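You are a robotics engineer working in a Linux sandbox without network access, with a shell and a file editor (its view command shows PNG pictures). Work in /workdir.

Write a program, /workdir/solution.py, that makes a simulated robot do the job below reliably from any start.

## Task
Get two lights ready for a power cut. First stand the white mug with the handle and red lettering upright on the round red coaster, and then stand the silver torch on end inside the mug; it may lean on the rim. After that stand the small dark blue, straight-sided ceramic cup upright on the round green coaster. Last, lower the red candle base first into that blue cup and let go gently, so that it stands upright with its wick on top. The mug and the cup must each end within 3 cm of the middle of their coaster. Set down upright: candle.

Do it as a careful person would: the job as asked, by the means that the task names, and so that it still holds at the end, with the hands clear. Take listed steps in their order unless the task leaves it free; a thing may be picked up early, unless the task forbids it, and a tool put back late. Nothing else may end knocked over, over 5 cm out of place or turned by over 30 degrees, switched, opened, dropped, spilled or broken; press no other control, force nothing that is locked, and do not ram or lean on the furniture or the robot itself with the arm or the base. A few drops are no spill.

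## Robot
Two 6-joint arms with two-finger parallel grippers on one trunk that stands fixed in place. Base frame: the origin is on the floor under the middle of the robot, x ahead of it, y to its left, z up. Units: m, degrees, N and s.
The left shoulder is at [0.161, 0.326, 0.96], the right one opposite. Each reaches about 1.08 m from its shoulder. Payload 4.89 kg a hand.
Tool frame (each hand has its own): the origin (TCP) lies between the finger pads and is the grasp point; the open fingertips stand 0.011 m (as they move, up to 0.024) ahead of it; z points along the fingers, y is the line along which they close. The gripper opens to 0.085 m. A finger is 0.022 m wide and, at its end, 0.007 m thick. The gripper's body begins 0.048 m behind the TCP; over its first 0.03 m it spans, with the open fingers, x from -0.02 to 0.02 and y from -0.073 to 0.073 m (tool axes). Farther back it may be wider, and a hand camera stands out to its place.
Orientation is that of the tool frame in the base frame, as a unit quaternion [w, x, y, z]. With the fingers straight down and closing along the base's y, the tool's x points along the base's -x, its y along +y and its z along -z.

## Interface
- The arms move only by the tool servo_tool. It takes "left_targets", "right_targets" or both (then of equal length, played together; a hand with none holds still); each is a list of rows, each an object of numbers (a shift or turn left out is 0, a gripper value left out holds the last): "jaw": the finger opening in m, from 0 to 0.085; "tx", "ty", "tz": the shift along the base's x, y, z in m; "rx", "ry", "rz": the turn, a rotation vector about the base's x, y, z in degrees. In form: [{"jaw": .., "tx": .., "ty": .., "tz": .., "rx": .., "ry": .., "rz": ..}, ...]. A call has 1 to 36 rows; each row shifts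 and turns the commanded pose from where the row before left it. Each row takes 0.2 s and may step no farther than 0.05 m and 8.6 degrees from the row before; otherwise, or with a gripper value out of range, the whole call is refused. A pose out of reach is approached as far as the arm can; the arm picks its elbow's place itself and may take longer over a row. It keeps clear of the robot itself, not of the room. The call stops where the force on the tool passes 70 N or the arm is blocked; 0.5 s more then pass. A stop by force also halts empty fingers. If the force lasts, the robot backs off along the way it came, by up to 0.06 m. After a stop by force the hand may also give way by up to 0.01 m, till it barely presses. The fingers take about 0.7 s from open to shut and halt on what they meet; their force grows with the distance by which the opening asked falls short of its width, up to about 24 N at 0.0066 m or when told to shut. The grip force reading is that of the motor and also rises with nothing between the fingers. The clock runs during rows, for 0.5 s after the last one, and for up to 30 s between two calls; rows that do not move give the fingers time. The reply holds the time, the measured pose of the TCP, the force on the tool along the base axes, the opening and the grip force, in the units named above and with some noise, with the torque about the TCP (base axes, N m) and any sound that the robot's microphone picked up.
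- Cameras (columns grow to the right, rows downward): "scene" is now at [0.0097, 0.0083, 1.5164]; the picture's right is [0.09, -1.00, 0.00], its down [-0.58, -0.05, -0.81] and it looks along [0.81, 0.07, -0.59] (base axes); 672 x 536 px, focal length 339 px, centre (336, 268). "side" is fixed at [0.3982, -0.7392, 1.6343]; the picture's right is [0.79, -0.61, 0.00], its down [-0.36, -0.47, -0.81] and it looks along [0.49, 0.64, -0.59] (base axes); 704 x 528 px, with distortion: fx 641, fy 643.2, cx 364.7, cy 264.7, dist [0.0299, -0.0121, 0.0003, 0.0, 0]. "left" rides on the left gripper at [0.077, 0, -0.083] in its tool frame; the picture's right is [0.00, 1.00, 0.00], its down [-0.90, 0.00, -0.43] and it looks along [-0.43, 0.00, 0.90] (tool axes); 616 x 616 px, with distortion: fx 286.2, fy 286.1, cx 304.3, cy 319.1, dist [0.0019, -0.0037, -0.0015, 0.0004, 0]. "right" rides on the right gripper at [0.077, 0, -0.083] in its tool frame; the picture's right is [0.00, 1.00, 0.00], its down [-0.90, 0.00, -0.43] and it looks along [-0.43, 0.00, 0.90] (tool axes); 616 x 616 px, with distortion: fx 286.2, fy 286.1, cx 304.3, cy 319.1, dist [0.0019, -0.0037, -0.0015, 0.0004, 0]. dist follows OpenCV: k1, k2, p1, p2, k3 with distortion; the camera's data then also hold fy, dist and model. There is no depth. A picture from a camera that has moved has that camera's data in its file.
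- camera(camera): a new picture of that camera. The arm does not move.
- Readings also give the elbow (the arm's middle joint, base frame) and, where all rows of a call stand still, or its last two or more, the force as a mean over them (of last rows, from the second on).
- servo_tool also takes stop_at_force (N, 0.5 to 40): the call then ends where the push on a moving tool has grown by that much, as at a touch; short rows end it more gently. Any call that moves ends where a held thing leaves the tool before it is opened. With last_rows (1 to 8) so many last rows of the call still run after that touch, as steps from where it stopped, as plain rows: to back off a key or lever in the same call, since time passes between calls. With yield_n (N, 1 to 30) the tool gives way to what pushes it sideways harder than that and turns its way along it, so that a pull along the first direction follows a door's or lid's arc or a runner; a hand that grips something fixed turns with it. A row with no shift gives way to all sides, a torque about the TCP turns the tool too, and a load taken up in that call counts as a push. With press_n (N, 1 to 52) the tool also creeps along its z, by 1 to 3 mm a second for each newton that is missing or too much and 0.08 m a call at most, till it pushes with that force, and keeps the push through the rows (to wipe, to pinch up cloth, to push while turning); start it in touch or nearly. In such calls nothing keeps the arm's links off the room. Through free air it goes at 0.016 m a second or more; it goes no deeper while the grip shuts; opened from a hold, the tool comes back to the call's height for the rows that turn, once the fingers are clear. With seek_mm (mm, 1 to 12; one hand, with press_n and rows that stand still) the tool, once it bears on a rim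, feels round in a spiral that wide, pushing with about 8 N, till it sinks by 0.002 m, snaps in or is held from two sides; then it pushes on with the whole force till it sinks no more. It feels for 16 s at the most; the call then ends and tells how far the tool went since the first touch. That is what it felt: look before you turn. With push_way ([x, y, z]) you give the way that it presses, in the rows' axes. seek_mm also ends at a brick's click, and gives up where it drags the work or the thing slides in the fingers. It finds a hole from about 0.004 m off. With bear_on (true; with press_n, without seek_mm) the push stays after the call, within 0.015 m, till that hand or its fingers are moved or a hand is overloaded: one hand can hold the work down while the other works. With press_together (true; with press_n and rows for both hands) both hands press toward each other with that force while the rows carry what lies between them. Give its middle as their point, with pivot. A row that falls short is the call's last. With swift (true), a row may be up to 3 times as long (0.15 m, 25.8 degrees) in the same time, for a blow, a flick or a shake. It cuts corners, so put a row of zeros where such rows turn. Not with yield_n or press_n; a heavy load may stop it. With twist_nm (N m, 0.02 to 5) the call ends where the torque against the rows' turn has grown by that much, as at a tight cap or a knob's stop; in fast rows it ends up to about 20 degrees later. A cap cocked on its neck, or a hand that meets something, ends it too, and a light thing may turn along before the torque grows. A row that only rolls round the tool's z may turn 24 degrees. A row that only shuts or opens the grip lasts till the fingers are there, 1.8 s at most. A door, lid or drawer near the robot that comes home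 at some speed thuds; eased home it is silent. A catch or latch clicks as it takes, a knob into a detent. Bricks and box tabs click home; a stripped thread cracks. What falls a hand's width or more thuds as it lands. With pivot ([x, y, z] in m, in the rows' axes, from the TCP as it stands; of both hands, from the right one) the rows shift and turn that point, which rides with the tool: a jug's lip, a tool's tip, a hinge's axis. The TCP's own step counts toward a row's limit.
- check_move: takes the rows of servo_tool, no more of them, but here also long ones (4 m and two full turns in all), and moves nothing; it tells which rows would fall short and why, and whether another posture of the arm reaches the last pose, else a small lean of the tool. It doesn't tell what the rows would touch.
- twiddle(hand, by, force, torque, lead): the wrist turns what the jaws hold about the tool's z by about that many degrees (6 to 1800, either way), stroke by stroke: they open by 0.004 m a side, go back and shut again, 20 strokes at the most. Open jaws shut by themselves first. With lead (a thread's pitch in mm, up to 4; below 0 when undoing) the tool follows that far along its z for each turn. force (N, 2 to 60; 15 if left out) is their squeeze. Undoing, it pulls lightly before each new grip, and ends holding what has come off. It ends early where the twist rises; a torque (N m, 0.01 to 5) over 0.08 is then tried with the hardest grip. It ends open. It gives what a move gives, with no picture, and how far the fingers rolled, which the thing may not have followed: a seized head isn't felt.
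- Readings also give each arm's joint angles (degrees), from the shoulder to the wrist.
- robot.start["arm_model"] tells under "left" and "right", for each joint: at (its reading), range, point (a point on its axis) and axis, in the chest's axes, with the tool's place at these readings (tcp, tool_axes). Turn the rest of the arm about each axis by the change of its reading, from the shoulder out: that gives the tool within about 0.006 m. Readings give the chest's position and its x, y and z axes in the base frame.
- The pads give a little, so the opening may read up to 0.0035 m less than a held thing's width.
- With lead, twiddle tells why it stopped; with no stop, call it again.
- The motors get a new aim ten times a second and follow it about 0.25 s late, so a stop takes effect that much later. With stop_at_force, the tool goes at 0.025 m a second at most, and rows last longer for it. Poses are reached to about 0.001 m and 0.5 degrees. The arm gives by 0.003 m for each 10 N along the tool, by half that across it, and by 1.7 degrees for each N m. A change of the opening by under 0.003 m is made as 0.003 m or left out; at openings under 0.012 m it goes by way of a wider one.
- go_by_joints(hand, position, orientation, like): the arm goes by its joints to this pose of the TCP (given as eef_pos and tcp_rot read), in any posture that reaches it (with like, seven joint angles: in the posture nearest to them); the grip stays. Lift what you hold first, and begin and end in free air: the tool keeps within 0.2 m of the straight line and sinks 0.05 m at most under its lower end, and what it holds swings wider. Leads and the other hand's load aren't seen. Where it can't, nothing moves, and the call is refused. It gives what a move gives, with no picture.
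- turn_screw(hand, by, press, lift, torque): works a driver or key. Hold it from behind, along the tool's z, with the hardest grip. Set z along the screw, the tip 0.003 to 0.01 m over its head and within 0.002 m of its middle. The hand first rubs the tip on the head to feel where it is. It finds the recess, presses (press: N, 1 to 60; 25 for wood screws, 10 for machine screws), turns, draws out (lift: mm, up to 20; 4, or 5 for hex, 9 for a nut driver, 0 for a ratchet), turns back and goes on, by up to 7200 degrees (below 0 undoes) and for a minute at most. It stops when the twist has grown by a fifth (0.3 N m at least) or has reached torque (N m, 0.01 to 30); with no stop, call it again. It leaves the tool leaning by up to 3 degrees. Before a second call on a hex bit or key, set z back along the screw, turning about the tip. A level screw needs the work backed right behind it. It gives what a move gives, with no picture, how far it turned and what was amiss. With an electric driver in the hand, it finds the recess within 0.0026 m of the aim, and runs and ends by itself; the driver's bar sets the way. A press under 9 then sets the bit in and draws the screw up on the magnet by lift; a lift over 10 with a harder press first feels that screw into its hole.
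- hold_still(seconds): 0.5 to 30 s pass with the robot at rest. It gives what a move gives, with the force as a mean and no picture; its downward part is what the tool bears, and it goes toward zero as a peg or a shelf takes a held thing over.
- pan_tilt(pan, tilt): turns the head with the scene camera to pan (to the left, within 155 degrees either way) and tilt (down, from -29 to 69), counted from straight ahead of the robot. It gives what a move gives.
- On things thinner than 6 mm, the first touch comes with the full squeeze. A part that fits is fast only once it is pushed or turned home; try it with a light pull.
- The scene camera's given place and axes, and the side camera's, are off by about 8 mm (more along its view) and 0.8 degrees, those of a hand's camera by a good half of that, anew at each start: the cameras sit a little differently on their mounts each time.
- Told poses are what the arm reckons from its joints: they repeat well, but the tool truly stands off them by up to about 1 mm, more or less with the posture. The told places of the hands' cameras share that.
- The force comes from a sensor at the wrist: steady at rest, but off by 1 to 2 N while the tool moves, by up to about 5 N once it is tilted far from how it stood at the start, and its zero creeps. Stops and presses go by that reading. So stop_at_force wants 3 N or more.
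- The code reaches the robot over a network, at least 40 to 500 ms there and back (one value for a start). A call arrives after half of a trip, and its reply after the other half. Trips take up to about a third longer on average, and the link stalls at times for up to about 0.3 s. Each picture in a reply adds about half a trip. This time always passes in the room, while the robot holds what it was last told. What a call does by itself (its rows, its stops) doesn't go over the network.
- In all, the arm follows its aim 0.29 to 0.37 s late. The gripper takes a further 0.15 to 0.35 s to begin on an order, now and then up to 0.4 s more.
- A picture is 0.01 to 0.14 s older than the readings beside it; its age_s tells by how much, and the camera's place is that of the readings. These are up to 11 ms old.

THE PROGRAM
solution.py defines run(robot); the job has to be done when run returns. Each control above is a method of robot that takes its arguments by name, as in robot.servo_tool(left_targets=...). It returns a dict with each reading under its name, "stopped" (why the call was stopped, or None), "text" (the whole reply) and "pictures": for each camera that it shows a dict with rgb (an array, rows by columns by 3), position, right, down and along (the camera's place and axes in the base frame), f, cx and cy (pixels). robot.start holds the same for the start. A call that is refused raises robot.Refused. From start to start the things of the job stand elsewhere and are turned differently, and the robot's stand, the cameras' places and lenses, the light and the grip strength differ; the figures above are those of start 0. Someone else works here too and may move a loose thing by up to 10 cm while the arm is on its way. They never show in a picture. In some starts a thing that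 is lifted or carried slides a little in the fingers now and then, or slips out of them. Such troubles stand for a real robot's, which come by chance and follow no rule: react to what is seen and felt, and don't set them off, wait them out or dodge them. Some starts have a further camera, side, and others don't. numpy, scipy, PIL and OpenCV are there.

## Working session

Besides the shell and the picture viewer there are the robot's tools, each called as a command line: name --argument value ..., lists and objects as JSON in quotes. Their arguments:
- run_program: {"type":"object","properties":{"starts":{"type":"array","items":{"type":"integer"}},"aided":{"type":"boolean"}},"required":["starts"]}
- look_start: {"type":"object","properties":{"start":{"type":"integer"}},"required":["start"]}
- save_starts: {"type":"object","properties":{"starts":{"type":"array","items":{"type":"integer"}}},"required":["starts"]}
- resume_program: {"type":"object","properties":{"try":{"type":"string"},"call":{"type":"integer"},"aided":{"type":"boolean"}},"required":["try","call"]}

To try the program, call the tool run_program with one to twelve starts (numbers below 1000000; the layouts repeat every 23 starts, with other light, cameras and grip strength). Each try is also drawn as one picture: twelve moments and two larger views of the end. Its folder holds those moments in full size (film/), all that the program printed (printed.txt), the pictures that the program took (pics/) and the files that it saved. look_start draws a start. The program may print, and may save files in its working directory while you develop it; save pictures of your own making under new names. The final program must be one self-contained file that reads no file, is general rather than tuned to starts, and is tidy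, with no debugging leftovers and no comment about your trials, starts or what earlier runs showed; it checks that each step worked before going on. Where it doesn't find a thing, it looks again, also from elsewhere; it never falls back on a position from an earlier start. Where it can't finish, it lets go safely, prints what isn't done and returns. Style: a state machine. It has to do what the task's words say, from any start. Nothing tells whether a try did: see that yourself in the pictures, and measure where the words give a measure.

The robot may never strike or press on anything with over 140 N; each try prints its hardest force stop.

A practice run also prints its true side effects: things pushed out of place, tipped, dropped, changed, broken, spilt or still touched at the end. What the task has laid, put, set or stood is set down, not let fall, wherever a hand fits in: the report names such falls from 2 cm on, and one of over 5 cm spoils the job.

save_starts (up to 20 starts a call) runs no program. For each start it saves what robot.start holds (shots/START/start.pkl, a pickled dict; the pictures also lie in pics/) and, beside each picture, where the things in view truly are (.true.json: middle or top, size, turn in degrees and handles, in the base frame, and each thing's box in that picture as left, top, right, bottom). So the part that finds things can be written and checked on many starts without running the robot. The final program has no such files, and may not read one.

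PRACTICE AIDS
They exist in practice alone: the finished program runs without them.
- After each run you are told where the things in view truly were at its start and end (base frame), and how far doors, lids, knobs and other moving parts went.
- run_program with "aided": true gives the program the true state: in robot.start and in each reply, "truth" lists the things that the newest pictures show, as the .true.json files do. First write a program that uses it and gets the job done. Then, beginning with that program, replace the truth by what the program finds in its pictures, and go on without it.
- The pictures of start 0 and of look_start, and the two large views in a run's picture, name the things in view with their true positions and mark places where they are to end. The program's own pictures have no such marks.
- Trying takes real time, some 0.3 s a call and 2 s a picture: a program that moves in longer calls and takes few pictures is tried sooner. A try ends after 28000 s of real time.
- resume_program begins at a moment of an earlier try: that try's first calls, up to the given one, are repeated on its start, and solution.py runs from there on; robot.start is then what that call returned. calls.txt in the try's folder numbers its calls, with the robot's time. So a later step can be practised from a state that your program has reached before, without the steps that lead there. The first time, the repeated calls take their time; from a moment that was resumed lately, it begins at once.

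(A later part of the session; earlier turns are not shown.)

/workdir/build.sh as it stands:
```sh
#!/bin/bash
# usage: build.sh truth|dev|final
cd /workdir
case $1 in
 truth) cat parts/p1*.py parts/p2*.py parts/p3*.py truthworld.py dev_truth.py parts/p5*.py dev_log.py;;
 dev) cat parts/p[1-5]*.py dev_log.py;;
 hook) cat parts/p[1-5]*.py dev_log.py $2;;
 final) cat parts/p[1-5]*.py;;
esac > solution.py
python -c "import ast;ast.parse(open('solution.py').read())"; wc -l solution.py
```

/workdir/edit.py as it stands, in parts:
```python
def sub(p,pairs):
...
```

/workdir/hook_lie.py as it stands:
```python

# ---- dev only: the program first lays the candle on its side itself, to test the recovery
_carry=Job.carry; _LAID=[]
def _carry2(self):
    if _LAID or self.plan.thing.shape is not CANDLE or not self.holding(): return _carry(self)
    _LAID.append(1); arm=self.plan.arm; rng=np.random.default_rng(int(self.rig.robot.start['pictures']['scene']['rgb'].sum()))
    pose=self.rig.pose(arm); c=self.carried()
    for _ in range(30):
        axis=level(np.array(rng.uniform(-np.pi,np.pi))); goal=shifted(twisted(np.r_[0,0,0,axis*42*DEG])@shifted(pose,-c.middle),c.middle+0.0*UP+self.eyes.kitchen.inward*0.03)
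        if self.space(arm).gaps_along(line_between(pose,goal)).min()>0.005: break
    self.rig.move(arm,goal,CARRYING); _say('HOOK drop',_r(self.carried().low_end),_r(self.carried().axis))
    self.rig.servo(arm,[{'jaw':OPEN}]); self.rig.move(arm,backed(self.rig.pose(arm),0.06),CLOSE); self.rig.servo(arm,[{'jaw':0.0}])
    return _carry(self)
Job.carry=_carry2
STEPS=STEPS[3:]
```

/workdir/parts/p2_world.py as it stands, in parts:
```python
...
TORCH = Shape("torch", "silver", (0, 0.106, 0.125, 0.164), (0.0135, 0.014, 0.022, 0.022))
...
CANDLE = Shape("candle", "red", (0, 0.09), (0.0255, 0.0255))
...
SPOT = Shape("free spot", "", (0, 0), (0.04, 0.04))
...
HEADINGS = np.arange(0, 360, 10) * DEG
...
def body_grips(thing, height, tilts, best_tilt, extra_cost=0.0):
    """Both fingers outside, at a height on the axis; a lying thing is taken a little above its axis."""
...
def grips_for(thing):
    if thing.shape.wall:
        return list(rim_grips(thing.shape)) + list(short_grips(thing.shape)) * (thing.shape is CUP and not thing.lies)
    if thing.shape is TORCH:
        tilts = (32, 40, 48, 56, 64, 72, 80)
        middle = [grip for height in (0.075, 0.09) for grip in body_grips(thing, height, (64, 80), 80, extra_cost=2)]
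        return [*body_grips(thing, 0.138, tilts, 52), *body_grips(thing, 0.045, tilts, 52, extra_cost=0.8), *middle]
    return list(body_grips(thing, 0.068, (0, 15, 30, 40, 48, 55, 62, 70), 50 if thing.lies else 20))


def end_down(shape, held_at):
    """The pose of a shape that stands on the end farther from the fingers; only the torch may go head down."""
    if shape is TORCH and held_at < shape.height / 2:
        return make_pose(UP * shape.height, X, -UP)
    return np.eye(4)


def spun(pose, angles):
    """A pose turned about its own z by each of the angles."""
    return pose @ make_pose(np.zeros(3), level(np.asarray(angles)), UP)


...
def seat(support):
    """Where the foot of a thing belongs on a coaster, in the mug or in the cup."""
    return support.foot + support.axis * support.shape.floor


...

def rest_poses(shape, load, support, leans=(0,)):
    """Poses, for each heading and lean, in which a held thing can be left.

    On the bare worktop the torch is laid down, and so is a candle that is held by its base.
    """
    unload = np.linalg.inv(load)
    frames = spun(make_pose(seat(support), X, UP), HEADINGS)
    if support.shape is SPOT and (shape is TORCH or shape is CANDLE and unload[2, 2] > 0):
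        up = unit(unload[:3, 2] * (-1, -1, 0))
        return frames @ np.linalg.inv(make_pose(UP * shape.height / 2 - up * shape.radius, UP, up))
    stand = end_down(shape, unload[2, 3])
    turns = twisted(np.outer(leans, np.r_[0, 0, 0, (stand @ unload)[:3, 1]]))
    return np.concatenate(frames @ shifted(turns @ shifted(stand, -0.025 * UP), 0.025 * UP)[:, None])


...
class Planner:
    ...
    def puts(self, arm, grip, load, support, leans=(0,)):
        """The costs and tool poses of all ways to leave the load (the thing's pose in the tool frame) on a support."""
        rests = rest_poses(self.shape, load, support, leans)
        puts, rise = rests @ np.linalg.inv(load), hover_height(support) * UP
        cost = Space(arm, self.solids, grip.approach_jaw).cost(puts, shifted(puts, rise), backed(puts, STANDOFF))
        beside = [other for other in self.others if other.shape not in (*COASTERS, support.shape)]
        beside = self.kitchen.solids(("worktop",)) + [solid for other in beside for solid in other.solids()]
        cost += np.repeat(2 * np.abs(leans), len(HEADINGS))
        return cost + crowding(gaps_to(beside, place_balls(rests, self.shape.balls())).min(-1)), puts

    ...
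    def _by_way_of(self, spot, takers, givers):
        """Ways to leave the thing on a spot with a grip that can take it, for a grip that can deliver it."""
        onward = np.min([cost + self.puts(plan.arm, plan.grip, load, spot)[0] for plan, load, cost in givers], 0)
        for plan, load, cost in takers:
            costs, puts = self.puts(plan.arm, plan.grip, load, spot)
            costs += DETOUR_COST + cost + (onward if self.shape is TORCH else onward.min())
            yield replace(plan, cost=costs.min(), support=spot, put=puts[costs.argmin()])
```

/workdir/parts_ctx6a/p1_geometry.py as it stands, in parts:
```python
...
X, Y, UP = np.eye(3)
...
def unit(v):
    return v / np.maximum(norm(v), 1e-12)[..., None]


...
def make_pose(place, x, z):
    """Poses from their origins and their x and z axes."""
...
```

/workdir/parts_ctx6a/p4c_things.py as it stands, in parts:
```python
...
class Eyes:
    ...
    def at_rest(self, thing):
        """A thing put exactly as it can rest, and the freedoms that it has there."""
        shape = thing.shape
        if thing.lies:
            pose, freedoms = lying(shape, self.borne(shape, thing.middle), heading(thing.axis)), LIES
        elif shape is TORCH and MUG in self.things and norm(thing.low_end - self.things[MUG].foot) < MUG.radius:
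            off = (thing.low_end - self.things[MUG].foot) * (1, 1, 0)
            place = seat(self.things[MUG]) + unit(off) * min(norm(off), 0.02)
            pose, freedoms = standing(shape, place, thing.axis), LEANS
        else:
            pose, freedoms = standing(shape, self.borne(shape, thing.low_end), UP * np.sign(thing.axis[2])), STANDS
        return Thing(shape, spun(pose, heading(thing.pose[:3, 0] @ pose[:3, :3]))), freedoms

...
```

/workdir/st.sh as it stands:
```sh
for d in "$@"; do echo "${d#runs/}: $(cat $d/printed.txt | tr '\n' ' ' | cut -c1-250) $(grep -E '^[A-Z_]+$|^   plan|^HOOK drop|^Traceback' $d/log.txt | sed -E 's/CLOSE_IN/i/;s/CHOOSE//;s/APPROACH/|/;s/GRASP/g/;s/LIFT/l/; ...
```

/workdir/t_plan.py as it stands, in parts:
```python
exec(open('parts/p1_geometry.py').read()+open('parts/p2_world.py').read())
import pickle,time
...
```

run_program --starts '[71,72,73,77]' --aided true

```text
start 71: the program ran to its end; ended at 178 s after 67 calls; force stops 0; side effects: none; picture: runs/019_start71/film.png
truly, at the start (base frame, m): lettered mug middle [0.799, 0.416, 0.998], turned -118.0 degrees; coaster middle [0.868, 0.032, 0.913], turned -48.0 degrees; torch middle [0.667, -0.064, 0.932], turned -8.0 degrees; white mug top [0.808, 0.432, 0.955], turned -118.0 degrees; ramekin middle [0.903, -0.184, 0.933], turned 90.0 degrees; coaster middle [0.76, -0.228, 0.913], turned -96.0 degrees; pillar candle middle [0.624, -0.138, 0.955], turned 179.0 degrees; ramekin top [0.903, -0.184, 0.914], turned 90.0 degrees; cocoa sachet middle [0.683, 0.154, 0.912], turned -90.0 degrees
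truly, at the end (base frame, m): lettered mug middle [0.849, 0.027, 0.965], turned -167.0 degrees; coaster middle [0.868, 0.032, 0.913], turned -48.0 degrees; torch middle [0.667, -0.064, 0.932], turned -8.0 degrees; white mug top [0.867, 0.032, 0.922], turned -167.0 degrees; ramekin middle [0.903, -0.184, 0.933], turned 90.0 degrees; coaster middle [0.76, -0.228, 0.913], turned -96.0 degrees; pillar candle middle [0.624, -0.138, 0.955], turned 179.0 degrees; ramekin top [0.903, -0.184, 0.914], turned 90.0 degrees; steam knob middle [0.845, 0.347, 1.15], turned to 0.0 degrees (shut 0.0, open 90.0); coffee machine rinse key middle [0.856, 0.377, 1.207], slid to -0.0 (shut 0.0, open 0.003); sink window handle middle [1.044, 0.241, 1.382], turned to 0.0 degrees (shut 0.0, open 180.0); cocoa sachet middle [0.767, 0.169, 0.917], turned -115.0 degrees; cocoa sachet middle [0.799, 0.202, 0.912], turned -82.0 degrees; cocoa sachet middle [0.683, 0.154, 0.912], turned -90.0 degrees; coffee strength dial middle [0.845, 0.432, 1.17], turned to 90.0 degrees (shut 0.0, open 180.0); tea glass middle [1.04, 0.148, 0.948], turned -90.0 degrees
truly, parts that move: fridge door turns from 0 (shut) to 110 (open) degrees: 0 at the start, 0 to 0 on the way, 0 at the end; steam knob turns from 0 (shut) to 90 (open) degrees: 0 at the start, 0 to 0 on the way, 0 at the end; coffee machine rinse key slides from 0 (shut) to 3 (open) mm: -0 at the start, -0 to -0 on the way, -0 at the end; coffee machine power key slides from 0 (shut) to 3 (open) mm: -0 at the start, -0 to -0 on the way, -0 at the end; coffee machine espresso key slides from 0 (shut) to 3 (open) mm: -0 at the start, -0 to -0 on the way, -0 at the end; coffee strength dial turns from 0 (shut) to 180 (open) degrees: 90 at the start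, 90 to 90 on the way, 90 at the end; coffee machine long coffee key slides from 0 (shut) to 3 (open) mm: -0 at the start, -0 to -0 on the way, -0 at the end; bean hopper lid turns from 0 (shut) to 88 (open) degrees: -0 at the start, -0 to -0 on the way, -0 at the end

start 72: the program ran to its end; ended at 192 s after 68 calls; force stops 0; side effects: none; picture: runs/019_start72/film.png
truly, at the start (base frame, m): lettered mug middle [0.799, 0.215, 0.998], turned -118.0 degrees; coaster middle [0.947, -0.175, 0.913], turned -89.0 degrees; torch middle [0.69, -0.227, 0.932], turned -80.0 degrees; white mug top [0.808, 0.232, 0.955], turned -118.0 degrees; ramekin middle [1.003, -0.368, 0.933], turned -81.0 degrees; coaster middle [0.835, -0.365, 0.913], turned 86.0 degrees; pillar candle middle [0.6, -0.196, 0.955], turned 32.0 degrees; ramekin top [1.003, -0.368, 0.914], turned -81.0 degrees; steam knob middle [0.845, 0.147, 1.15], turned to 0.0 degrees (shut 0.0, open 90.0); coffee strength dial middle [0.845, 0.232, 1.17], turned to 90.0 degrees (shut 0.0, open 180.0); coffee machine rinse key middle [0.857, 0.177, 1.207], slid to -0.0 (shut 0.0, open 0.003); cocoa sachet middle [0.683, -0.046, 0.912], turned -90.0 degrees; coffee machine power key middle [0.857, 0.29, 1.207], slid to -0.0 (shut 0.0, open 0.003); coffee machine espresso key middle [0.857, 0.29, 1.178], slid to -0.0 (shut 0.0, open 0.003); coffee machine long coffee key middle [0.857, 0.29, 1.149], slid to -0.0 (shut 0.0, open 0.003)
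truly, at the end (base frame, m): lettered mug middle [0.934, -0.183, 0.965], turned -159.0 degrees; coaster middle [0.947, -0.175, 0.913], turned -89.0 degrees; torch middle [0.69, -0.227, 0.932], turned -80.0 degrees; white mug top [0.951, -0.176, 0.922], turned -159.0 degrees; ramekin middle [1.003, -0.368, 0.933], turned -81.0 degrees; coaster middle [0.835, -0.365, 0.913], turned 86.0 degrees; pillar candle middle [0.6, -0.196, 0.955], turned 32.0 degrees; ramekin top [1.003, -0.368, 0.914], turned -81.0 degrees; fridge door middle [0.545, 0.728, 1.373], turned to 0.0 degrees (shut 0.0, open 110.0); sink window handle middle [1.044, 0.041, 1.382], turned to 0.0 degrees (shut 0.0, open 180.0); tall beaker middle [1.115, -0.291, 1.039], turned -90.0 degrees; coffee spoon middle [1.102, -0.161, 0.978], turned 64.0 degrees; steam knob middle [0.845, 0.147, 1.15], turned to 0.0 degrees (shut 0.0, open 90.0); tea glass middle [1.04, -0.052, 0.948], turned -90.0 degrees; tall beaker middle [1.115, -0.291, 0.985], turned -90.0 degrees; coffee machine rinse key middle [0.857, 0.177, 1.207], slid to -0.0 (shut 0.0, open 0.003)
truly, parts that move: steam knob turns from 0 (shut) to 90 (open) degrees: 0 at the start, 0 to 0 on the way, 0 at the end; coffee strength dial turns from 0 (shut) to 180 (open) degrees: 90 at the start, 90 to 90 on the way, 90 at the end; coffee machine rinse key slides from 0 (shut) to 3 (open) mm: -0 at the start, -0 to -0 on the way, -0 at the end; coffee machine power key slides from 0 (shut) to 3 (open) mm: -0 at the start, -0 to -0 on the way, -0 at the end; coffee machine espresso key slides from 0 (shut) to 3 (open) mm: -0 at the start, -0 to -0 on the way, -0 at the end; coffee machine long coffee key slides from 0 (shut) to 3 (open) mm: -0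 at the start, -0 to -0 on the way, -0 at the end; fridge door turns from 0 (shut) to 110 (open) degrees: 0 at the start, 0 to 0 on the way, 0 at the end; sink window handle turns from 0 (shut) to 180 (open) degrees: 0 at the start, 0 to 0 on the way, 0 at the end

start 73: the program ran to its end; ended at 139 s after 50 calls; force stops 0; side effects: none; picture: runs/019_start73/film.png
truly, at the start (base frame, m): lettered mug middle [0.849, 0.565, 0.998], turned -118.0 degrees; coaster middle [0.962, 0.171, 0.913], turned 61.0 degrees; torch middle [0.722, 0.12, 0.932], turned -44.0 degrees; white mug top [0.858, 0.582, 0.955], turned -118.0 degrees; ramekin middle [1.016, -0.024, 0.933], turned 0.0 degrees; coaster middle [0.815, -0.063, 0.913], turned -121.0 degrees; pillar candle middle [0.7, -0.067, 0.955], turned -63.0 degrees; ramekin top [1.016, -0.024, 0.914], turned 0.0 degrees
truly, at the end (base frame, m): lettered mug middle [0.951, 0.157, 0.965], turned -131.0 degrees; coaster middle [0.962, 0.171, 0.913], turned 61.0 degrees; torch middle [0.722, 0.12, 0.932], turned -44.0 degrees; white mug top [0.963, 0.171, 0.922], turned -131.0 degrees; ramekin middle [1.016, -0.024, 0.933], turned 0.0 degrees; coaster middle [0.815, -0.063, 0.913], turned -121.0 degrees; pillar candle middle [0.7, -0.067, 0.955], turned -63.0 degrees; ramekin top [1.016, -0.024, 0.914], turned 0.0 degrees; steam knob middle [0.895, 0.497, 1.15], turned to 0.0 degrees (shut 0.0, open 90.0); coffee machine rinse key middle [0.907, 0.527, 1.207], slid to -0.0 (shut 0.0, open 0.003); cocoa sachet middle [0.817, 0.319, 0.917], turned -115.0 degrees; cocoa sachet middle [0.733, 0.304, 0.912], turned -90.0 degrees; sink window handle middle [1.094, 0.391, 1.382],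 turned to 0.0 degrees (shut 0.0, open 180.0); cocoa sachet middle [0.849, 0.352, 0.912], turned -82.0 degrees; coffee strength dial middle [0.895, 0.582, 1.17], turned to 90.0 degrees (shut 0.0, open 180.0); coffee machine power key middle [0.907, 0.64, 1.207], slid to -0.0 (shut 0.0, open 0.003)
truly, parts that move: steam knob turns from 0 (shut) to 90 (open) degrees: 0 at the start, 0 to 0 on the way, 0 at the end; coffee machine rinse key slides from 0 (shut) to 3 (open) mm: -0 at the start, -0 to -0 on the way, -0 at the end; coffee strength dial turns from 0 (shut) to 180 (open) degrees: 90 at the start, 90 to 90 on the way, 90 at the end; coffee machine power key slides from 0 (shut) to 3 (open) mm: -0 at the start, -0 to -0 on the way, -0 at the end; coffee machine espresso key slides from 0 (shut) to 3 (open) mm: -0 at the start, -0 to -0 on the way, -0 at the end; bean hopper lid turns from 0 (shut) to 88 (open) degrees: -0 at the start, -0 to -0 on the way, -0 at the end; coffee machine long coffee key slides from 0 (shut) to 3 (open) mm: -0 at the start, -0 to -0 on the way, -0 at the end; sink window handle turns from 0 (shut) to 180 (open) degrees: 0 at the start, 0 to 0 on the way, 0 at the end

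start 77: the program ran to its end; ended at 180 s after 70 calls; force stops 0; side effects: none; picture: runs/019_start77/film.png
truly, at the start (base frame, m): lettered mug middle [0.899, 0.315, 0.998], turned -118.0 degrees; coaster middle [0.995, -0.102, 0.913], turned 125.0 degrees; torch middle [0.794, -0.122, 0.932], turned 124.0 degrees; white mug top [0.908, 0.332, 0.955], turned -118.0 degrees; ramekin middle [1.003, -0.268, 0.933], turned 72.0 degrees; coaster middle [0.869, -0.295, 0.913], turned -64.0 degrees; pillar candle middle [0.696, -0.354, 0.955], turned -99.0 degrees; ramekin top [1.003, -0.268, 0.914], turned 72.0 degrees; fridge door middle [0.645, 0.828, 1.373], turned to 0.0 degrees (shut 0.0, open 110.0)
truly, at the end (base frame, m): lettered mug middle [0.975, -0.099, 0.965], turned 169.0 degrees; coaster middle [0.995, -0.102, 0.913], turned 125.0 degrees; torch middle [0.794, -0.122, 0.932], turned 124.0 degrees; white mug top [0.994, -0.103, 0.922], turned 169.0 degrees; ramekin middle [1.003, -0.268, 0.933], turned 72.0 degrees; coaster middle [0.869, -0.295, 0.913], turned -64.0 degrees; pillar candle middle [0.696, -0.354, 0.955], turned -99.0 degrees; ramekin top [1.003, -0.268, 0.914], turned 72.0 degrees; steam knob middle [0.945, 0.247, 1.15], turned to 0.0 degrees (shut 0.0, open 90.0); coffee machine rinse key middle [0.957, 0.277, 1.207], slid to -0.0 (shut 0.0, open 0.003); cocoa sachet middle [0.867, 0.069, 0.917], turned -115.0 degrees; cocoa sachet middle [0.783, 0.054, 0.912], turned -90.0 degrees; sink window handle middle [1.144, 0.141, 1.382], turned to 0.0 degrees (shut 0.0, open 180.0); coffee strength dial middle [0.945, 0.332, 1.17], turned to 90.0 degrees (shut 0.0, open 180.0); cocoa sachet middle [0.899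, 0.102, 0.912], turned -82.0 degrees; coffee machine power key middle [0.957, 0.39, 1.207], slid to -0.0 (shut 0.0, open 0.003)
truly, parts that move: fridge door turns from 0 (shut) to 110 (open) degrees: 0 at the start, 0 to 0 on the way, 0 at the end; steam knob turns from 0 (shut) to 90 (open) degrees: 0 at the start, 0 to 0 on the way, 0 at the end; coffee machine rinse key slides from 0 (shut) to 3 (open) mm: -0 at the start, -0 to -0 on the way, -0 at the end; coffee strength dial turns from 0 (shut) to 180 (open) degrees: 90 at the start, 90 to 90 on the way, 90 at the end; coffee machine power key slides from 0 (shut) to 3 (open) mm: -0 at the start, -0 to -0 on the way, -0 at the end; coffee machine espresso key slides from 0 (shut) to 3 (open) mm: -0 at the start, -0 to -0 on the way, -0 at the end; bean hopper lid turns from 0 (shut) to 88 (open) degrees: -0 at the start, -0 to -0 on the way, -0 at the end; coffee machine long coffee key slides from 0 (shut) to 3 (open) mm: -0 at the start, -0 to -0 on the way, -0 at the end
```

```bash
cd /workdir && python3 - <<'EOF'
exec(open('edit.py').read())
sub('parts/p2_world.py',[
('''    return list(body_grips(thing, 0.068, (0, 15, 30, 40, 48, 55, 62, 70), 50 if thing.lies else 20))
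''','''    if thing.lies:
        return [*body_grips(thing, 0.068, (40, 48, 55, 62, 70), 50), *body_grips(thing, 0.046, (90, 110, 130), 90)]
    return list(body_grips(thing, 0.068, (0, 15, 30, 40, 48, 55, 62, 70), 20))
'''),
(('def rest_poses(','    stand = end_down('),'''def laid_aside(thing):
    """Whether a thing is laid down, rather than stood, when it is left on the bare worktop."""
    return thing.shape is TORCH or thing.shape is CANDLE and thing.lies


def rest_poses(thing, load, support, leans=(0,)):
    """Poses, for each heading and lean, in which a held thing can be left."""
    shape, unload = thing.shape, np.linalg.inv(load)
    frames = spun(make_pose(seat(support), X, UP), HEADINGS)
    if support.shape is SPOT and laid_aside(thing):
        up = unit(unload[:3, 2] * (-1, -1, 0))
        return frames @ np.linalg.inv(make_pose(UP * shape.height / 2 - up * shape.radius, UP, up))
'''),
('rests = rest_poses(self.shape, load, support, leans)','rests = rest_poses(self.thing, load, support, leans)'),
('(onward if self.shape is TORCH else onward.min())','(onward if laid_aside(self.thing) else onward.min())'),
])
EOF
time python3 t_lie.py candle 46; ./build.sh hook hook_lie.py
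```

```text
none [([0.14, -0.73], 38), ([0.19, -0.8], -71), ([0.17, -0.74], -32), ([0.1, -0.76], 55)]
['0.3 w63', '0.8 w63', '0.3 w63', '0.3 w63', '0.8 w63', '0.5 w63', '0.3 w63', '0.3 w63', '1.5 w63 spot', '0.3 w63', '0.4 w63', '0.3 w63', '0.7 w63', '1.1 w63', '0.5 w63', '0.3 w63', '1.1 w63', '0.4 w63', '0.3 w63', '0.3 w63', '1.5 w63 spot', '0.3 w63', '0.3 w63', '0.3 w63', '1.0 w63', '0.3 w63', '1.5 w63 spot', '0.3 w63', '1.6 w63', '0.3 w63', '0.3 w63', '0.3 w63', '0.3 w63', '1.5 w63 spot', '0.3 w63', '0.7 w63', '0.3 w63', '0.5 w63', '0.3 w63', '0.7 w63', '0.3 w63', '0.3 w63']
1780 solution.py
real	0m17.453s
user	0m33.160s
sys	0m0.283s
```

run_program --starts '[78,79,80,81,82,83]' --aided true

```text
start 78: the program ran to its end; ended at 126 s after 42 calls; force stops 0; side effects: candle tipped; picture: runs/020_start78/film.png
truly, at the start (base frame, m): lettered mug middle [0.799, 0.216, 0.998], turned -118.0 degrees; coaster middle [0.993, -0.185, 0.913], turned 77.0 degrees; torch middle [0.663, -0.248, 0.932], turned -150.0 degrees; white mug top [0.808, 0.232, 0.955], turned -118.0 degrees; ramekin middle [1.042, -0.421, 0.933], turned 147.0 degrees; coaster middle [0.827, -0.384, 0.913], turned -7.0 degrees; pillar candle middle [0.679, -0.358, 0.955], turned 31.0 degrees; ramekin top [1.042, -0.421, 0.914], turned 147.0 degrees; fridge door middle [0.544, 0.728, 1.373], turned to 0.0 degrees (shut 0.0, open 110.0)
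truly, at the end (base frame, m): lettered mug middle [0.799, 0.216, 0.998], turned -118.0 degrees; coaster middle [0.993, -0.185, 0.913], turned 77.0 degrees; torch middle [0.663, -0.248, 0.932], turned -150.0 degrees; white mug top [0.808, 0.232, 0.955], turned -118.0 degrees; ramekin middle [1.042, -0.421, 0.933], turned 147.0 degrees; coaster middle [0.827, -0.384, 0.913], turned -7.0 degrees; pillar candle middle [0.664, -0.327, 0.936], turned 89.0 degrees; ramekin top [1.042, -0.421, 0.914], turned 147.0 degrees; fridge door middle [0.544, 0.728, 1.373], turned to 0.0 degrees (shut 0.0, open 110.0)
truly, parts that move: fridge door turns from 0 (shut) to 110 (open) degrees: 0 at the start, 0 to 0 on the way, 0 at the end; steam knob turns from 0 (shut) to 90 (open) degrees: 0 at the start, 0 to 0 on the way, 0 at the end; coffee machine rinse key slides from 0 (shut) to 3 (open) mm: -0 at the start, -0 to -0 on the way, -0 at the end; coffee strength dial turns from 0 (shut) to 180 (open) degrees: 90 at the start, 90 to 90 on the way, 90 at the end; coffee machine power key slides from 0 (shut) to 3 (open) mm: -0 at the start, -0 to -0 on the way, -0 at the end; coffee machine espresso key slides from 0 (shut) to 3 (open) mm: -0 at the start, -0 to -0 on the way, -0 at the end; coffee machine long coffee key slides from 0 (shut) to 3 (open) mm: -0 at the start, -0 to -0 on the way, -0 at the end
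Cannot go on: the candle would not go to its place.
Not done: standing the candle in the blue cup.

start 79: the program ran to its end; ended at 159 s after 53 calls; force stops 0; side effects: none; picture: runs/020_start79/film.png
truly, at the start (base frame, m): lettered mug middle [0.799, 0.316, 0.998], turned -118.0 degrees; coaster middle [0.93, -0.134, 0.913], turned 146.0 degrees; torch middle [0.637, -0.211, 0.932], turned 18.0 degrees; white mug top [0.808, 0.332, 0.955], turned -118.0 degrees; ramekin middle [1.071, -0.322, 0.933], turned -47.0 degrees; coaster middle [0.807, -0.291, 0.913], turned -166.0 degrees; pillar candle middle [0.695, -0.343, 0.955], turned -29.0 degrees; ramekin top [1.071, -0.322, 0.914], turned -47.0 degrees; cocoa sachet middle [0.683, 0.054, 0.912], turned -90.0 degrees
truly, at the end (base frame, m): lettered mug middle [0.799, 0.316, 0.998], turned -118.0 degrees; coaster middle [0.93, -0.134, 0.913], turned 146.0 degrees; torch middle [0.637, -0.211, 0.932], turned 18.0 degrees; white mug top [0.808, 0.332, 0.955], turned -118.0 degrees; ramekin middle [1.071, -0.322, 0.933], turned -48.0 degrees; coaster middle [0.807, -0.291, 0.913], turned -166.0 degrees; pillar candle middle [1.068, -0.323, 0.959], turned -48.0 degrees; ramekin top [1.071, -0.322, 0.914], turned -48.0 degrees; fridge door middle [0.544, 0.828, 1.373], turned to 0.0 degrees (shut 0.0, open 110.0); tap spout middle [0.96, -0.672, 1.203], turned to 0.0 degrees (shut -15.0, open 80.0); sink window middle [1.081, -0.39, 1.498], turned to 11.5 degrees (shut 0.0, open 12.0); sink strainer middle [1.062, -0.45, 0.935], turned -90.0 degrees; tall beaker middle [1.115, -0.191, 1.039], turned -90.0 degrees; tall beaker middle [1.115, -0.191, 0.985], turned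 -90.0 degrees; sponge middle [1.072, -0.625, 0.933]; sponge dish middle [1.072, -0.625, 0.924], turned -90.0 degrees
truly, parts that move: fridge door turns from 0 (shut) to 110 (open) degrees: 0 at the start, 0 to 0 on the way, 0 at the end; steam knob turns from 0 (shut) to 90 (open) degrees: 0 at the start, 0 to 0 on the way, 0 at the end; coffee machine rinse key slides from 0 (shut) to 3 (open) mm: -0 at the start, -0 to -0 on the way, -0 at the end; coffee strength dial turns from 0 (shut) to 180 (open) degrees: 90 at the start, 90 to 90 on the way, 90 at the end; coffee machine power key slides from 0 (shut) to 3 (open) mm: -0 at the start, -0 to -0 on the way, -0 at the end; coffee machine espresso key slides from 0 (shut) to 3 (open) mm: -0 at the start, -0 to -0 on the way, -0 at the end; coffee machine long coffee key slides from 0 (shut) to 3 (open) mm: -0 at the start, -0 to -0 on the way, -0 at the end; tap spout turns from -15 (shut) to 80 (open) degrees: 0 at the start, 0 to 0 on the way, 0 at the end

start 80: the program ran to its end; ended at 162 s after 56 calls; force stops 0; side effects: none; picture: runs/020_start80/film.png
truly, at the start (base frame, m): lettered mug middle [0.799, 0.615, 0.998], turned -118.0 degrees; coaster middle [0.894, 0.204, 0.913], turned -99.0 degrees; torch middle [0.671, 0.165, 0.932], turned 37.0 degrees; white mug top [0.808, 0.632, 0.955], turned -118.0 degrees; ramekin middle [1.02, -0.021, 0.933], turned -142.0 degrees; coaster middle [0.841, 0.06, 0.913], turned -170.0 degrees; pillar candle middle [0.63, 0.041, 0.955], turned 135.0 degrees; ramekin top [1.02, -0.021, 0.914], turned -142.0 degrees; cocoa sachet middle [0.683, 0.354, 0.912], turned -90.0 degrees; steam knob middle [0.845, 0.547, 1.15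], turned to 0.0 degrees (shut 0.0, open 90.0); cocoa sachet middle [0.767, 0.369, 0.917], turned -115.0 degrees; cocoa sachet middle [0.799, 0.402, 0.912], turned -82.0 degrees; coffee strength dial middle [0.845, 0.632, 1.17], turned to 90.0 degrees (shut 0.0, open 180.0)
truly, at the end (base frame, m): lettered mug middle [0.799, 0.615, 0.998], turned -118.0 degrees; coaster middle [0.894, 0.204, 0.913], turned -99.0 degrees; torch middle [0.671, 0.165, 0.932], turned 37.0 degrees; white mug top [0.808, 0.632, 0.955], turned -118.0 degrees; ramekin middle [1.02, -0.021, 0.933], turned -142.0 degrees; coaster middle [0.841, 0.06, 0.913], turned -170.0 degrees; pillar candle middle [1.02, -0.022, 0.959], turned 118.0 degrees; ramekin top [1.02, -0.021, 0.914], turned -142.0 degrees; tap spout middle [0.96, -0.372, 1.203], turned to 0.0 degrees (shut -15.0, open 80.0); sink strainer middle [1.062, -0.15, 0.935], turned -90.0 degrees; sink window middle [1.081, -0.091, 1.498], turned to 11.5 degrees (shut 0.0, open 12.0); tall beaker middle [1.115, 0.109, 1.039], turned -90.0 degrees; tall beaker middle [1.115, 0.109, 0.985], turned -90.0 degrees; sponge middle [1.072, -0.325, 0.933]; sponge dish middle [1.072, -0.325, 0.924], turned -90.0 degrees; fridge door middle [0.545, 1.128, 1.373], turned to 0.0 degrees (shut 0.0, open 110.0)
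truly, parts that move: steam knob turns from 0 (shut) to 90 (open) degrees: 0 at the start, 0 to 0 on the way, 0 at the end; coffee strength dial turns from 0 (shut) to 180 (open) degrees: 90 at the start, 90 to 90 on the way, 90 at the end; bean hopper lid turns from 0 (shut) to 88 (open) degrees: -0 at the start, -0 to -0 on the way, -0 at the end; sink window handle turns from 0 (shut) to 180 (open) degrees: 0 at the start, 0 to 0 on the way, 0 at the end; coffee machine rinse key slides from 0 (shut) to 3 (open) mm: -0 at the start, -0 to -0 on the way, -0 at the end; coffee machine power key slides from 0 (shut) to 3 (open) mm: -0 at the start, -0 to -0 on the way, -0 at the end; coffee machine espresso key slides from 0 (shut) to 3 (open) mm: -0 at the start, -0 to -0 on the way, -0 at the end; coffee machine long coffee key slides from 0 (shut) to 3 (open) mm: -0 at the start, -0 to -0 on the way, -0 at the end

start 81: the program ran to its end; ended at 125 s after 41 calls; force stops 0; side effects: candle tipped; picture: runs/020_start81/film.png
truly, at the start (base frame, m): lettered mug middle [0.799, 0.215, 0.998], turned -118.0 degrees; coaster middle [0.864, -0.197, 0.913], turned 107.0 degrees; torch middle [0.757, -0.203, 0.932], turned -96.0 degrees; white mug top [0.808, 0.232, 0.955], turned -118.0 degrees; ramekin middle [0.96, -0.379, 0.933], turned 4.0 degrees; coaster middle [0.781, -0.37, 0.913], turned 29.0 degrees; pillar candle middle [0.65, -0.332, 0.955], turned -116.0 degrees; ramekin top [0.96, -0.379, 0.914], turned 4.0 degrees; fridge door middle [0.545, 0.728, 1.373], turned to 0.0 degrees (shut 0.0, open 110.0); cordial bottle middle [0.628, 0.715, 1.014], turned -93.0 degrees
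truly, at the end (base frame, m): lettered mug middle [0.799, 0.215, 0.998], turned -118.0 degrees; coaster middle [0.864, -0.197, 0.913], turned 107.0 degrees; torch middle [0.757, -0.203, 0.932], turned -96.0 degrees; white mug top [0.808, 0.232, 0.955], turned -118.0 degrees; ramekin middle [0.96, -0.379, 0.933], turned 4.0 degrees; coaster middle [0.784, -0.371, 0.913], turned 28.0 degrees; pillar candle middle [0.722, -0.341, 0.94], turned -102.0 degrees; ramekin top [0.96, -0.379, 0.914], turned 4.0 degrees; fridge door middle [0.545, 0.728, 1.373], turned to 0.0 degrees (shut 0.0, open 110.0); cordial bottle middle [0.628, 0.715, 1.014], turned -93.0 degrees
truly, parts that move: fridge door turns from 0 (shut) to 110 (open) degrees: 0 at the start, 0 to 0 on the way, 0 at the end; steam knob turns from 0 (shut) to 90 (open) degrees: 0 at the start, 0 to 0 on the way, 0 at the end; coffee machine rinse key slides from 0 (shut) to 3 (open) mm: -0 at the start, -0 to -0 on the way, -0 at the end; coffee strength dial turns from 0 (shut) to 180 (open) degrees: 90 at the start, 90 to 90 on the way, 90 at the end; coffee machine power key slides from 0 (shut) to 3 (open) mm: -0 at the start, -0 to -0 on the way, -0 at the end; coffee machine espresso key slides from 0 (shut) to 3 (open) mm: -0 at the start, -0 to -0 on the way, -0 at the end; coffee machine long coffee key slides from 0 (shut) to 3 (open) mm: -0 at the start, -0 to -0 on the way, -0 at the end; tap spout turns from -15 (shut) to 80 (open) degrees: 0 at the start, 0 to 0 on the way, 0 at the end
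Cannot go on: the candle would not go to its place.
Not done: standing the candle in the blue cup.

start 82: the program ran to its end; ended at 167 s after 54 calls; force stops 0; side effects: candle tipped; picture: runs/020_start82/film.png
truly, at the start (base frame, m): lettered mug middle [0.849, 0.265, 0.998], turned -118.0 degrees; coaster middle [0.953, -0.144, 0.913], turned 53.0 degrees; torch middle [0.691, -0.224, 0.932], turned 45.0 degrees; white mug top [0.858, 0.282, 0.955], turned -118.0 degrees; ramekin middle [1.007, -0.36, 0.933], turned -132.0 degrees; coaster middle [0.888, -0.358, 0.913], turned 89.0 degrees; pillar candle middle [0.733, -0.394, 0.955], turned -6.0 degrees; ramekin top [1.007, -0.36, 0.914], turned -132.0 degrees; fridge door middle [0.595, 0.778, 1.373], turned to 0.0 degrees (shut 0.0, open 110.0)
truly, at the end (base frame, m): lettered mug middle [0.849, 0.265, 0.998], turned -118.0 degrees; coaster middle [0.953, -0.144, 0.913], turned 53.0 degrees; torch middle [0.691, -0.224, 0.932], turned 45.0 degrees; white mug top [0.858, 0.282, 0.955], turned -118.0 degrees; ramekin middle [1.007, -0.36, 0.933], turned -132.0 degrees; coaster middle [0.888, -0.358, 0.913], turned 89.0 degrees; pillar candle middle [1.006, -0.361, 0.959], turned -142.0 degrees; ramekin top [1.007, -0.36, 0.914], turned -132.0 degrees; fridge door middle [0.595, 0.778, 1.373], turned to 0.0 degrees (shut 0.0, open 110.0); tall beaker middle [1.165, -0.241, 1.039], turned -90.0 degrees; tap spout middle [1.01, -0.722, 1.203], turned to 0.0 degrees (shut -15.0, open 80.0); sink window middle [1.131, -0.441, 1.498], turned to 11.5 degrees (shut 0.0, open 12.0); tall beaker middle [1.165, -0.241, 0.985], turned -90.0 degrees; sink strainer middle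 [1.112, -0.5, 0.935], turned -90.0 degrees; coffee spoon middle [1.152, -0.111, 0.978], turned 64.0 degrees
truly, parts that move: fridge door turns from 0 (shut) to 110 (open) degrees: 0 at the start, 0 to 0 on the way, 0 at the end; steam knob turns from 0 (shut) to 90 (open) degrees: 0 at the start, 0 to 0 on the way, 0 at the end; coffee strength dial turns from 0 (shut) to 180 (open) degrees: 90 at the start, 90 to 90 on the way, 90 at the end; coffee machine rinse key slides from 0 (shut) to 3 (open) mm: -0 at the start, -0 to -0 on the way, -0 at the end; coffee machine power key slides from 0 (shut) to 3 (open) mm: -0 at the start, -0 to -0 on the way, -0 at the end; coffee machine espresso key slides from 0 (shut) to 3 (open) mm: -0 at the start, -0 to -0 on the way, -0 at the end; coffee machine long coffee key slides from 0 (shut) to 3 (open) mm: -0 at the start, -0 to -0 on the way, -0 at the end; tap spout turns from -15 (shut) to 80 (open) degrees: 0 at the start, 0 to 0 on the way, 0 at the end

start 83: the program ran to its end; ended at 392 s after 139 calls; force stops 0; side effects: none; picture: runs/020_start83/film.png
truly, at the start (base frame, m): lettered mug middle [0.849, 0.366, 0.998], turned -118.0 degrees; coaster middle [1.015, -0.013, 0.913], turned 111.0 degrees; torch middle [0.799, -0.046, 0.932], turned -55.0 degrees; white mug top [0.858, 0.382, 0.955], turned -118.0 degrees; ramekin middle [1.025, -0.246, 0.933], turned 121.0 degrees; coaster middle [0.663, -0.167, 0.913], turned 9.0 degrees; pillar candle middle [0.65, -0.26, 0.955], turned 4.0 degrees; ramekin top [1.025, -0.246, 0.914], turned 121.0 degrees; fridge door middle [0.594, 0.878, 1.373], turned to 0.0 degrees (shut 0.0, open 110.0)
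truly, at the end (base frame, m): lettered mug middle [0.849, 0.366, 0.998], turned -118.0 degrees; coaster middle [1.015, -0.013, 0.913], turned 111.0 degrees; torch middle [0.799, -0.046, 0.932], turned -55.0 degrees; white mug top [0.858, 0.382, 0.955], turned -118.0 degrees; ramekin middle [1.091, -0.227, 0.933], turned 120.0 degrees; coaster middle [0.663, -0.167, 0.913], turned 8.0 degrees; pillar candle middle [1.091, -0.227, 0.959], turned -113.0 degrees; ramekin top [1.091, -0.227, 0.914], turned 120.0 degrees; fridge door middle [0.594, 0.878, 1.373], turned to 0.0 degrees (shut 0.0, open 110.0); tall beaker middle [1.165, -0.141, 1.039], turned -90.0 degrees; tall beaker middle [1.165, -0.141, 0.985], turned -90.0 degrees; sink strainer middle [1.112, -0.4, 0.935], turned -90.0 degrees; coffee spoon middle [1.152, -0.011, 0.978], turned 64.0 degrees; coffee spoon middle [1.198, -0.037, 0.978], turned -116.0 degrees; sink window middle [1.131, -0.34, 1.498], turned to 11.5 degrees (shut 0.0, open 12.0); tap spout middle [1.01, -0.622, 1.203], turned to 0.0 degrees (shut -15.0, open 80.0)
truly, parts that move: fridge door turns from 0 (shut) to 110 (open) degrees: 0 at the start, 0 to 0 on the way, 0 at the end; steam knob turns from 0 (shut) to 90 (open) degrees: 0 at the start, 0 to 0 on the way, 0 at the end; coffee strength dial turns from 0 (shut) to 180 (open) degrees: 90 at the start, 90 to 90 on the way, 90 at the end; bean hopper lid turns from 0 (shut) to 88 (open) degrees: -0 at the start, -0 to -0 on the way, -0 at the end; sink window handle turns from 0 (shut) to 180 (open) degrees: 0 at the start, 0 to 0 on the way, 0 at the end; coffee machine rinse key slides from 0 (shut) to 3 (open) mm: -0 at the start, -0 to -0 on the way, -0 at the end; coffee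 machine power key slides from 0 (shut) to 3 (open) mm: -0 at the start, -0 to -0 on the way, -0 at the end; coffee machine espresso key slides from 0 (shut) to 3 (open) mm: -0 at the start, -0 to -0 on the way, -0 at the end
```

```bash
cd /workdir; bash st.sh runs/020_*; for s in 78 82; do echo == $s; grep -E 'look|plan|HOOK' runs/020_start$s/log.txt | cut -c1-170 | sed -n '6,26p'; done
```

```text
020_start78: Cannot go on: the candle would not go to its place. Not done: standing the candle in the blue cup.  |candle:r:0.42 iiiglDROPcorS|candle:r:0.42 |candle:r:0.42 |candle:r:0.42 |candle:r:0.42 |candle:r:0.42 |candle:r:0.42 |candle:r:0.42 Traceback (most recent call last):GIVE_UP
020_start79:  S|candle:r:0.56 iiiglDROPcorS|candle:r:0.52 iiiglcccworI
020_start80:  |candle:r:1.45 iiiglDROPcorS|candle:r:1.60 iiiglcccworI
020_start81: Cannot go on: the candle would not go to its place. Not done: standing the candle in the blue cup.  |candle:r:0.15 iiiglDROPcorS|candle:r:0.15 |candle:r:0.15 |candle:r:0.15 |candle:r:0.15 |candle:r:0.15 |candle:r:0.15 |candle:r:0.15 Traceback (most recent call last):GIVE_UP
020_start82:  |candle:r:0.20 iiiglDROPcorS|candle:r:1.51free spot ir|candle:r:0.90 ir|candle:r:0.94 iiiglccworI
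020_start83:  S|candle:r:0.42 iiiglDROPcorSSSSSSSS|candle:r:0.42 iir|candle:r:0.97 iiiglccwccwccwccwor|candle:r:0.41 iiiglccworS|candle:r:1.23 iiiglcccworI
== 78
   #16 look right6  | canc 0.98/1.00 redc 0.59/0.85 tort 0.67/0.43
HOOK drop [0.735, -0.344, 0.952] [-0.585, -0.32, 0.745]
   #25 look right7 green coaster moved [-3.0, -1.0, 0.0] turned 0 | bluc 0.80/1.00 grec 0.81/1.00 redc 0.53/1.00 tort 0.69/1.00
   #28 look right8 candle FOUND lean 90 | canc 0.74/1.00 grec 1.04/1.00 tort 0.69/1.00
   #30 look right9  | canc 0.79/0.91 grec 1.04/1.00 tort 0.78/1.00
   plan candle right -> blue cup cost 0.42 tilt 40/40 head -10/-10
   #32 look right10  | canc 0.83/1.00 grec 1.04/1.00 tort 0.78/0.91
   plan candle right -> blue cup cost 0.42 tilt 40/40 head -10/-10
   #34 look right11  | canc 0.82/1.00 grec 1.04/1.00 tort 0.57/1.00
   plan candle right -> blue cup cost 0.42 tilt 40/40 head -10/-10
   #36 look right12 blue cup moved [4.0, -1.0, 0.0] turned 0 | bluc 0.86/0.98 canc 0.84/1.00 grec 1.04/1.00 redc 0.77/1.00 tort 0.66/1.00
   plan candle right -> blue cup cost 0.42 tilt 40/40 head -10/-10
   #38 look right13  | canc 0.89/0.95 grec 0.99/1.00 redc 0.94/1.00 tort 0.80/1.00
   plan candle right -> blue cup cost 0.42 tilt 40/40 head -10/-10
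   #40 look right14  | bluc 0.90/1.00 canc 0.85/0.93 grec 1.03/1.00 redc 0.94/0.71 tort 0.88/1.00
   plan candle right -> blue cup cost 0.42 tilt 40/40 head -10/-10
   #42 look right15  | canc 0.92/1.00 grec 1.01/1.00 tort 0.71/1.00
   plan candle right -> blue cup cost 0.42 tilt 40/40 head -10/-10
== 82
   #16 look right6  | bluc 0.83/0.42 canc 0.90/1.00 grec 1.05/0.43 redc 0.60/0.73
HOOK drop [0.731, -0.392, 0.952] [0.666, -0.058, 0.743]
   #25 look right7  | bluc 0.88/1.00 grec 0.98/1.00 redc 0.96/1.00 tort 0.77/1.00
   #27 look right8 candle FOUND lean 90 | bluc 0.94/1.00 canc 0.83/1.00 grec 1.01/0.93 redc 0.92/1.00 tort 0.65/1.00
   plan candle right -> free spot cost 1.51 tilt 0/0 head 126/-30
   #29 look right9 candle moved [-70.0, 14.0, 0.0] turned 167 | bluc 0.96/1.00 canc 0.98/1.00 grec 1.05/0.91 redc 0.96/0.48
   plan candle right -> blue cup cost 0.90 tilt 35/55 head -22/0
   #31 look right10 candle moved [-37.0, 0.0, 0.0] turned 0 | bluc 0.93/0.32 canc 0.97/1.00 grec 1.07/1.00 tort 0.82/0.50
   plan candle right -> blue cup cost 0.94 tilt 35/55 head -22/0
   #33 look right11  | canc 0.97/1.00 grec 1.07/1.00 tort 0.80/0.47
   #36 look right12  | canc 0.98/1.00 grec 1.07/1.00
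   #39 look right13  | canc 0.98/1.00 grec 1.07/0.80
   #42 look right14  | canc 0.95/1.00 grec 1.07/1.00
   #46 look right15  | bluc 1.01/0.69 canc 0.96/1.00
   #52 look right16  | bluc 0.98/0.71 canc 1.00/0.62 grec 1.06/0.55
   #54 look right17  | bluc 0.89/0.74 canc 0.91/0.80 grec 0.99/1.00 redc 0.94/1.00
```

```bash
cd /workdir && python3 ov.py runs/020_start82 right9 right10 right12 right14 right17 runs/020_start78 right13 -r -s0.72
```

```text
(no output)
```

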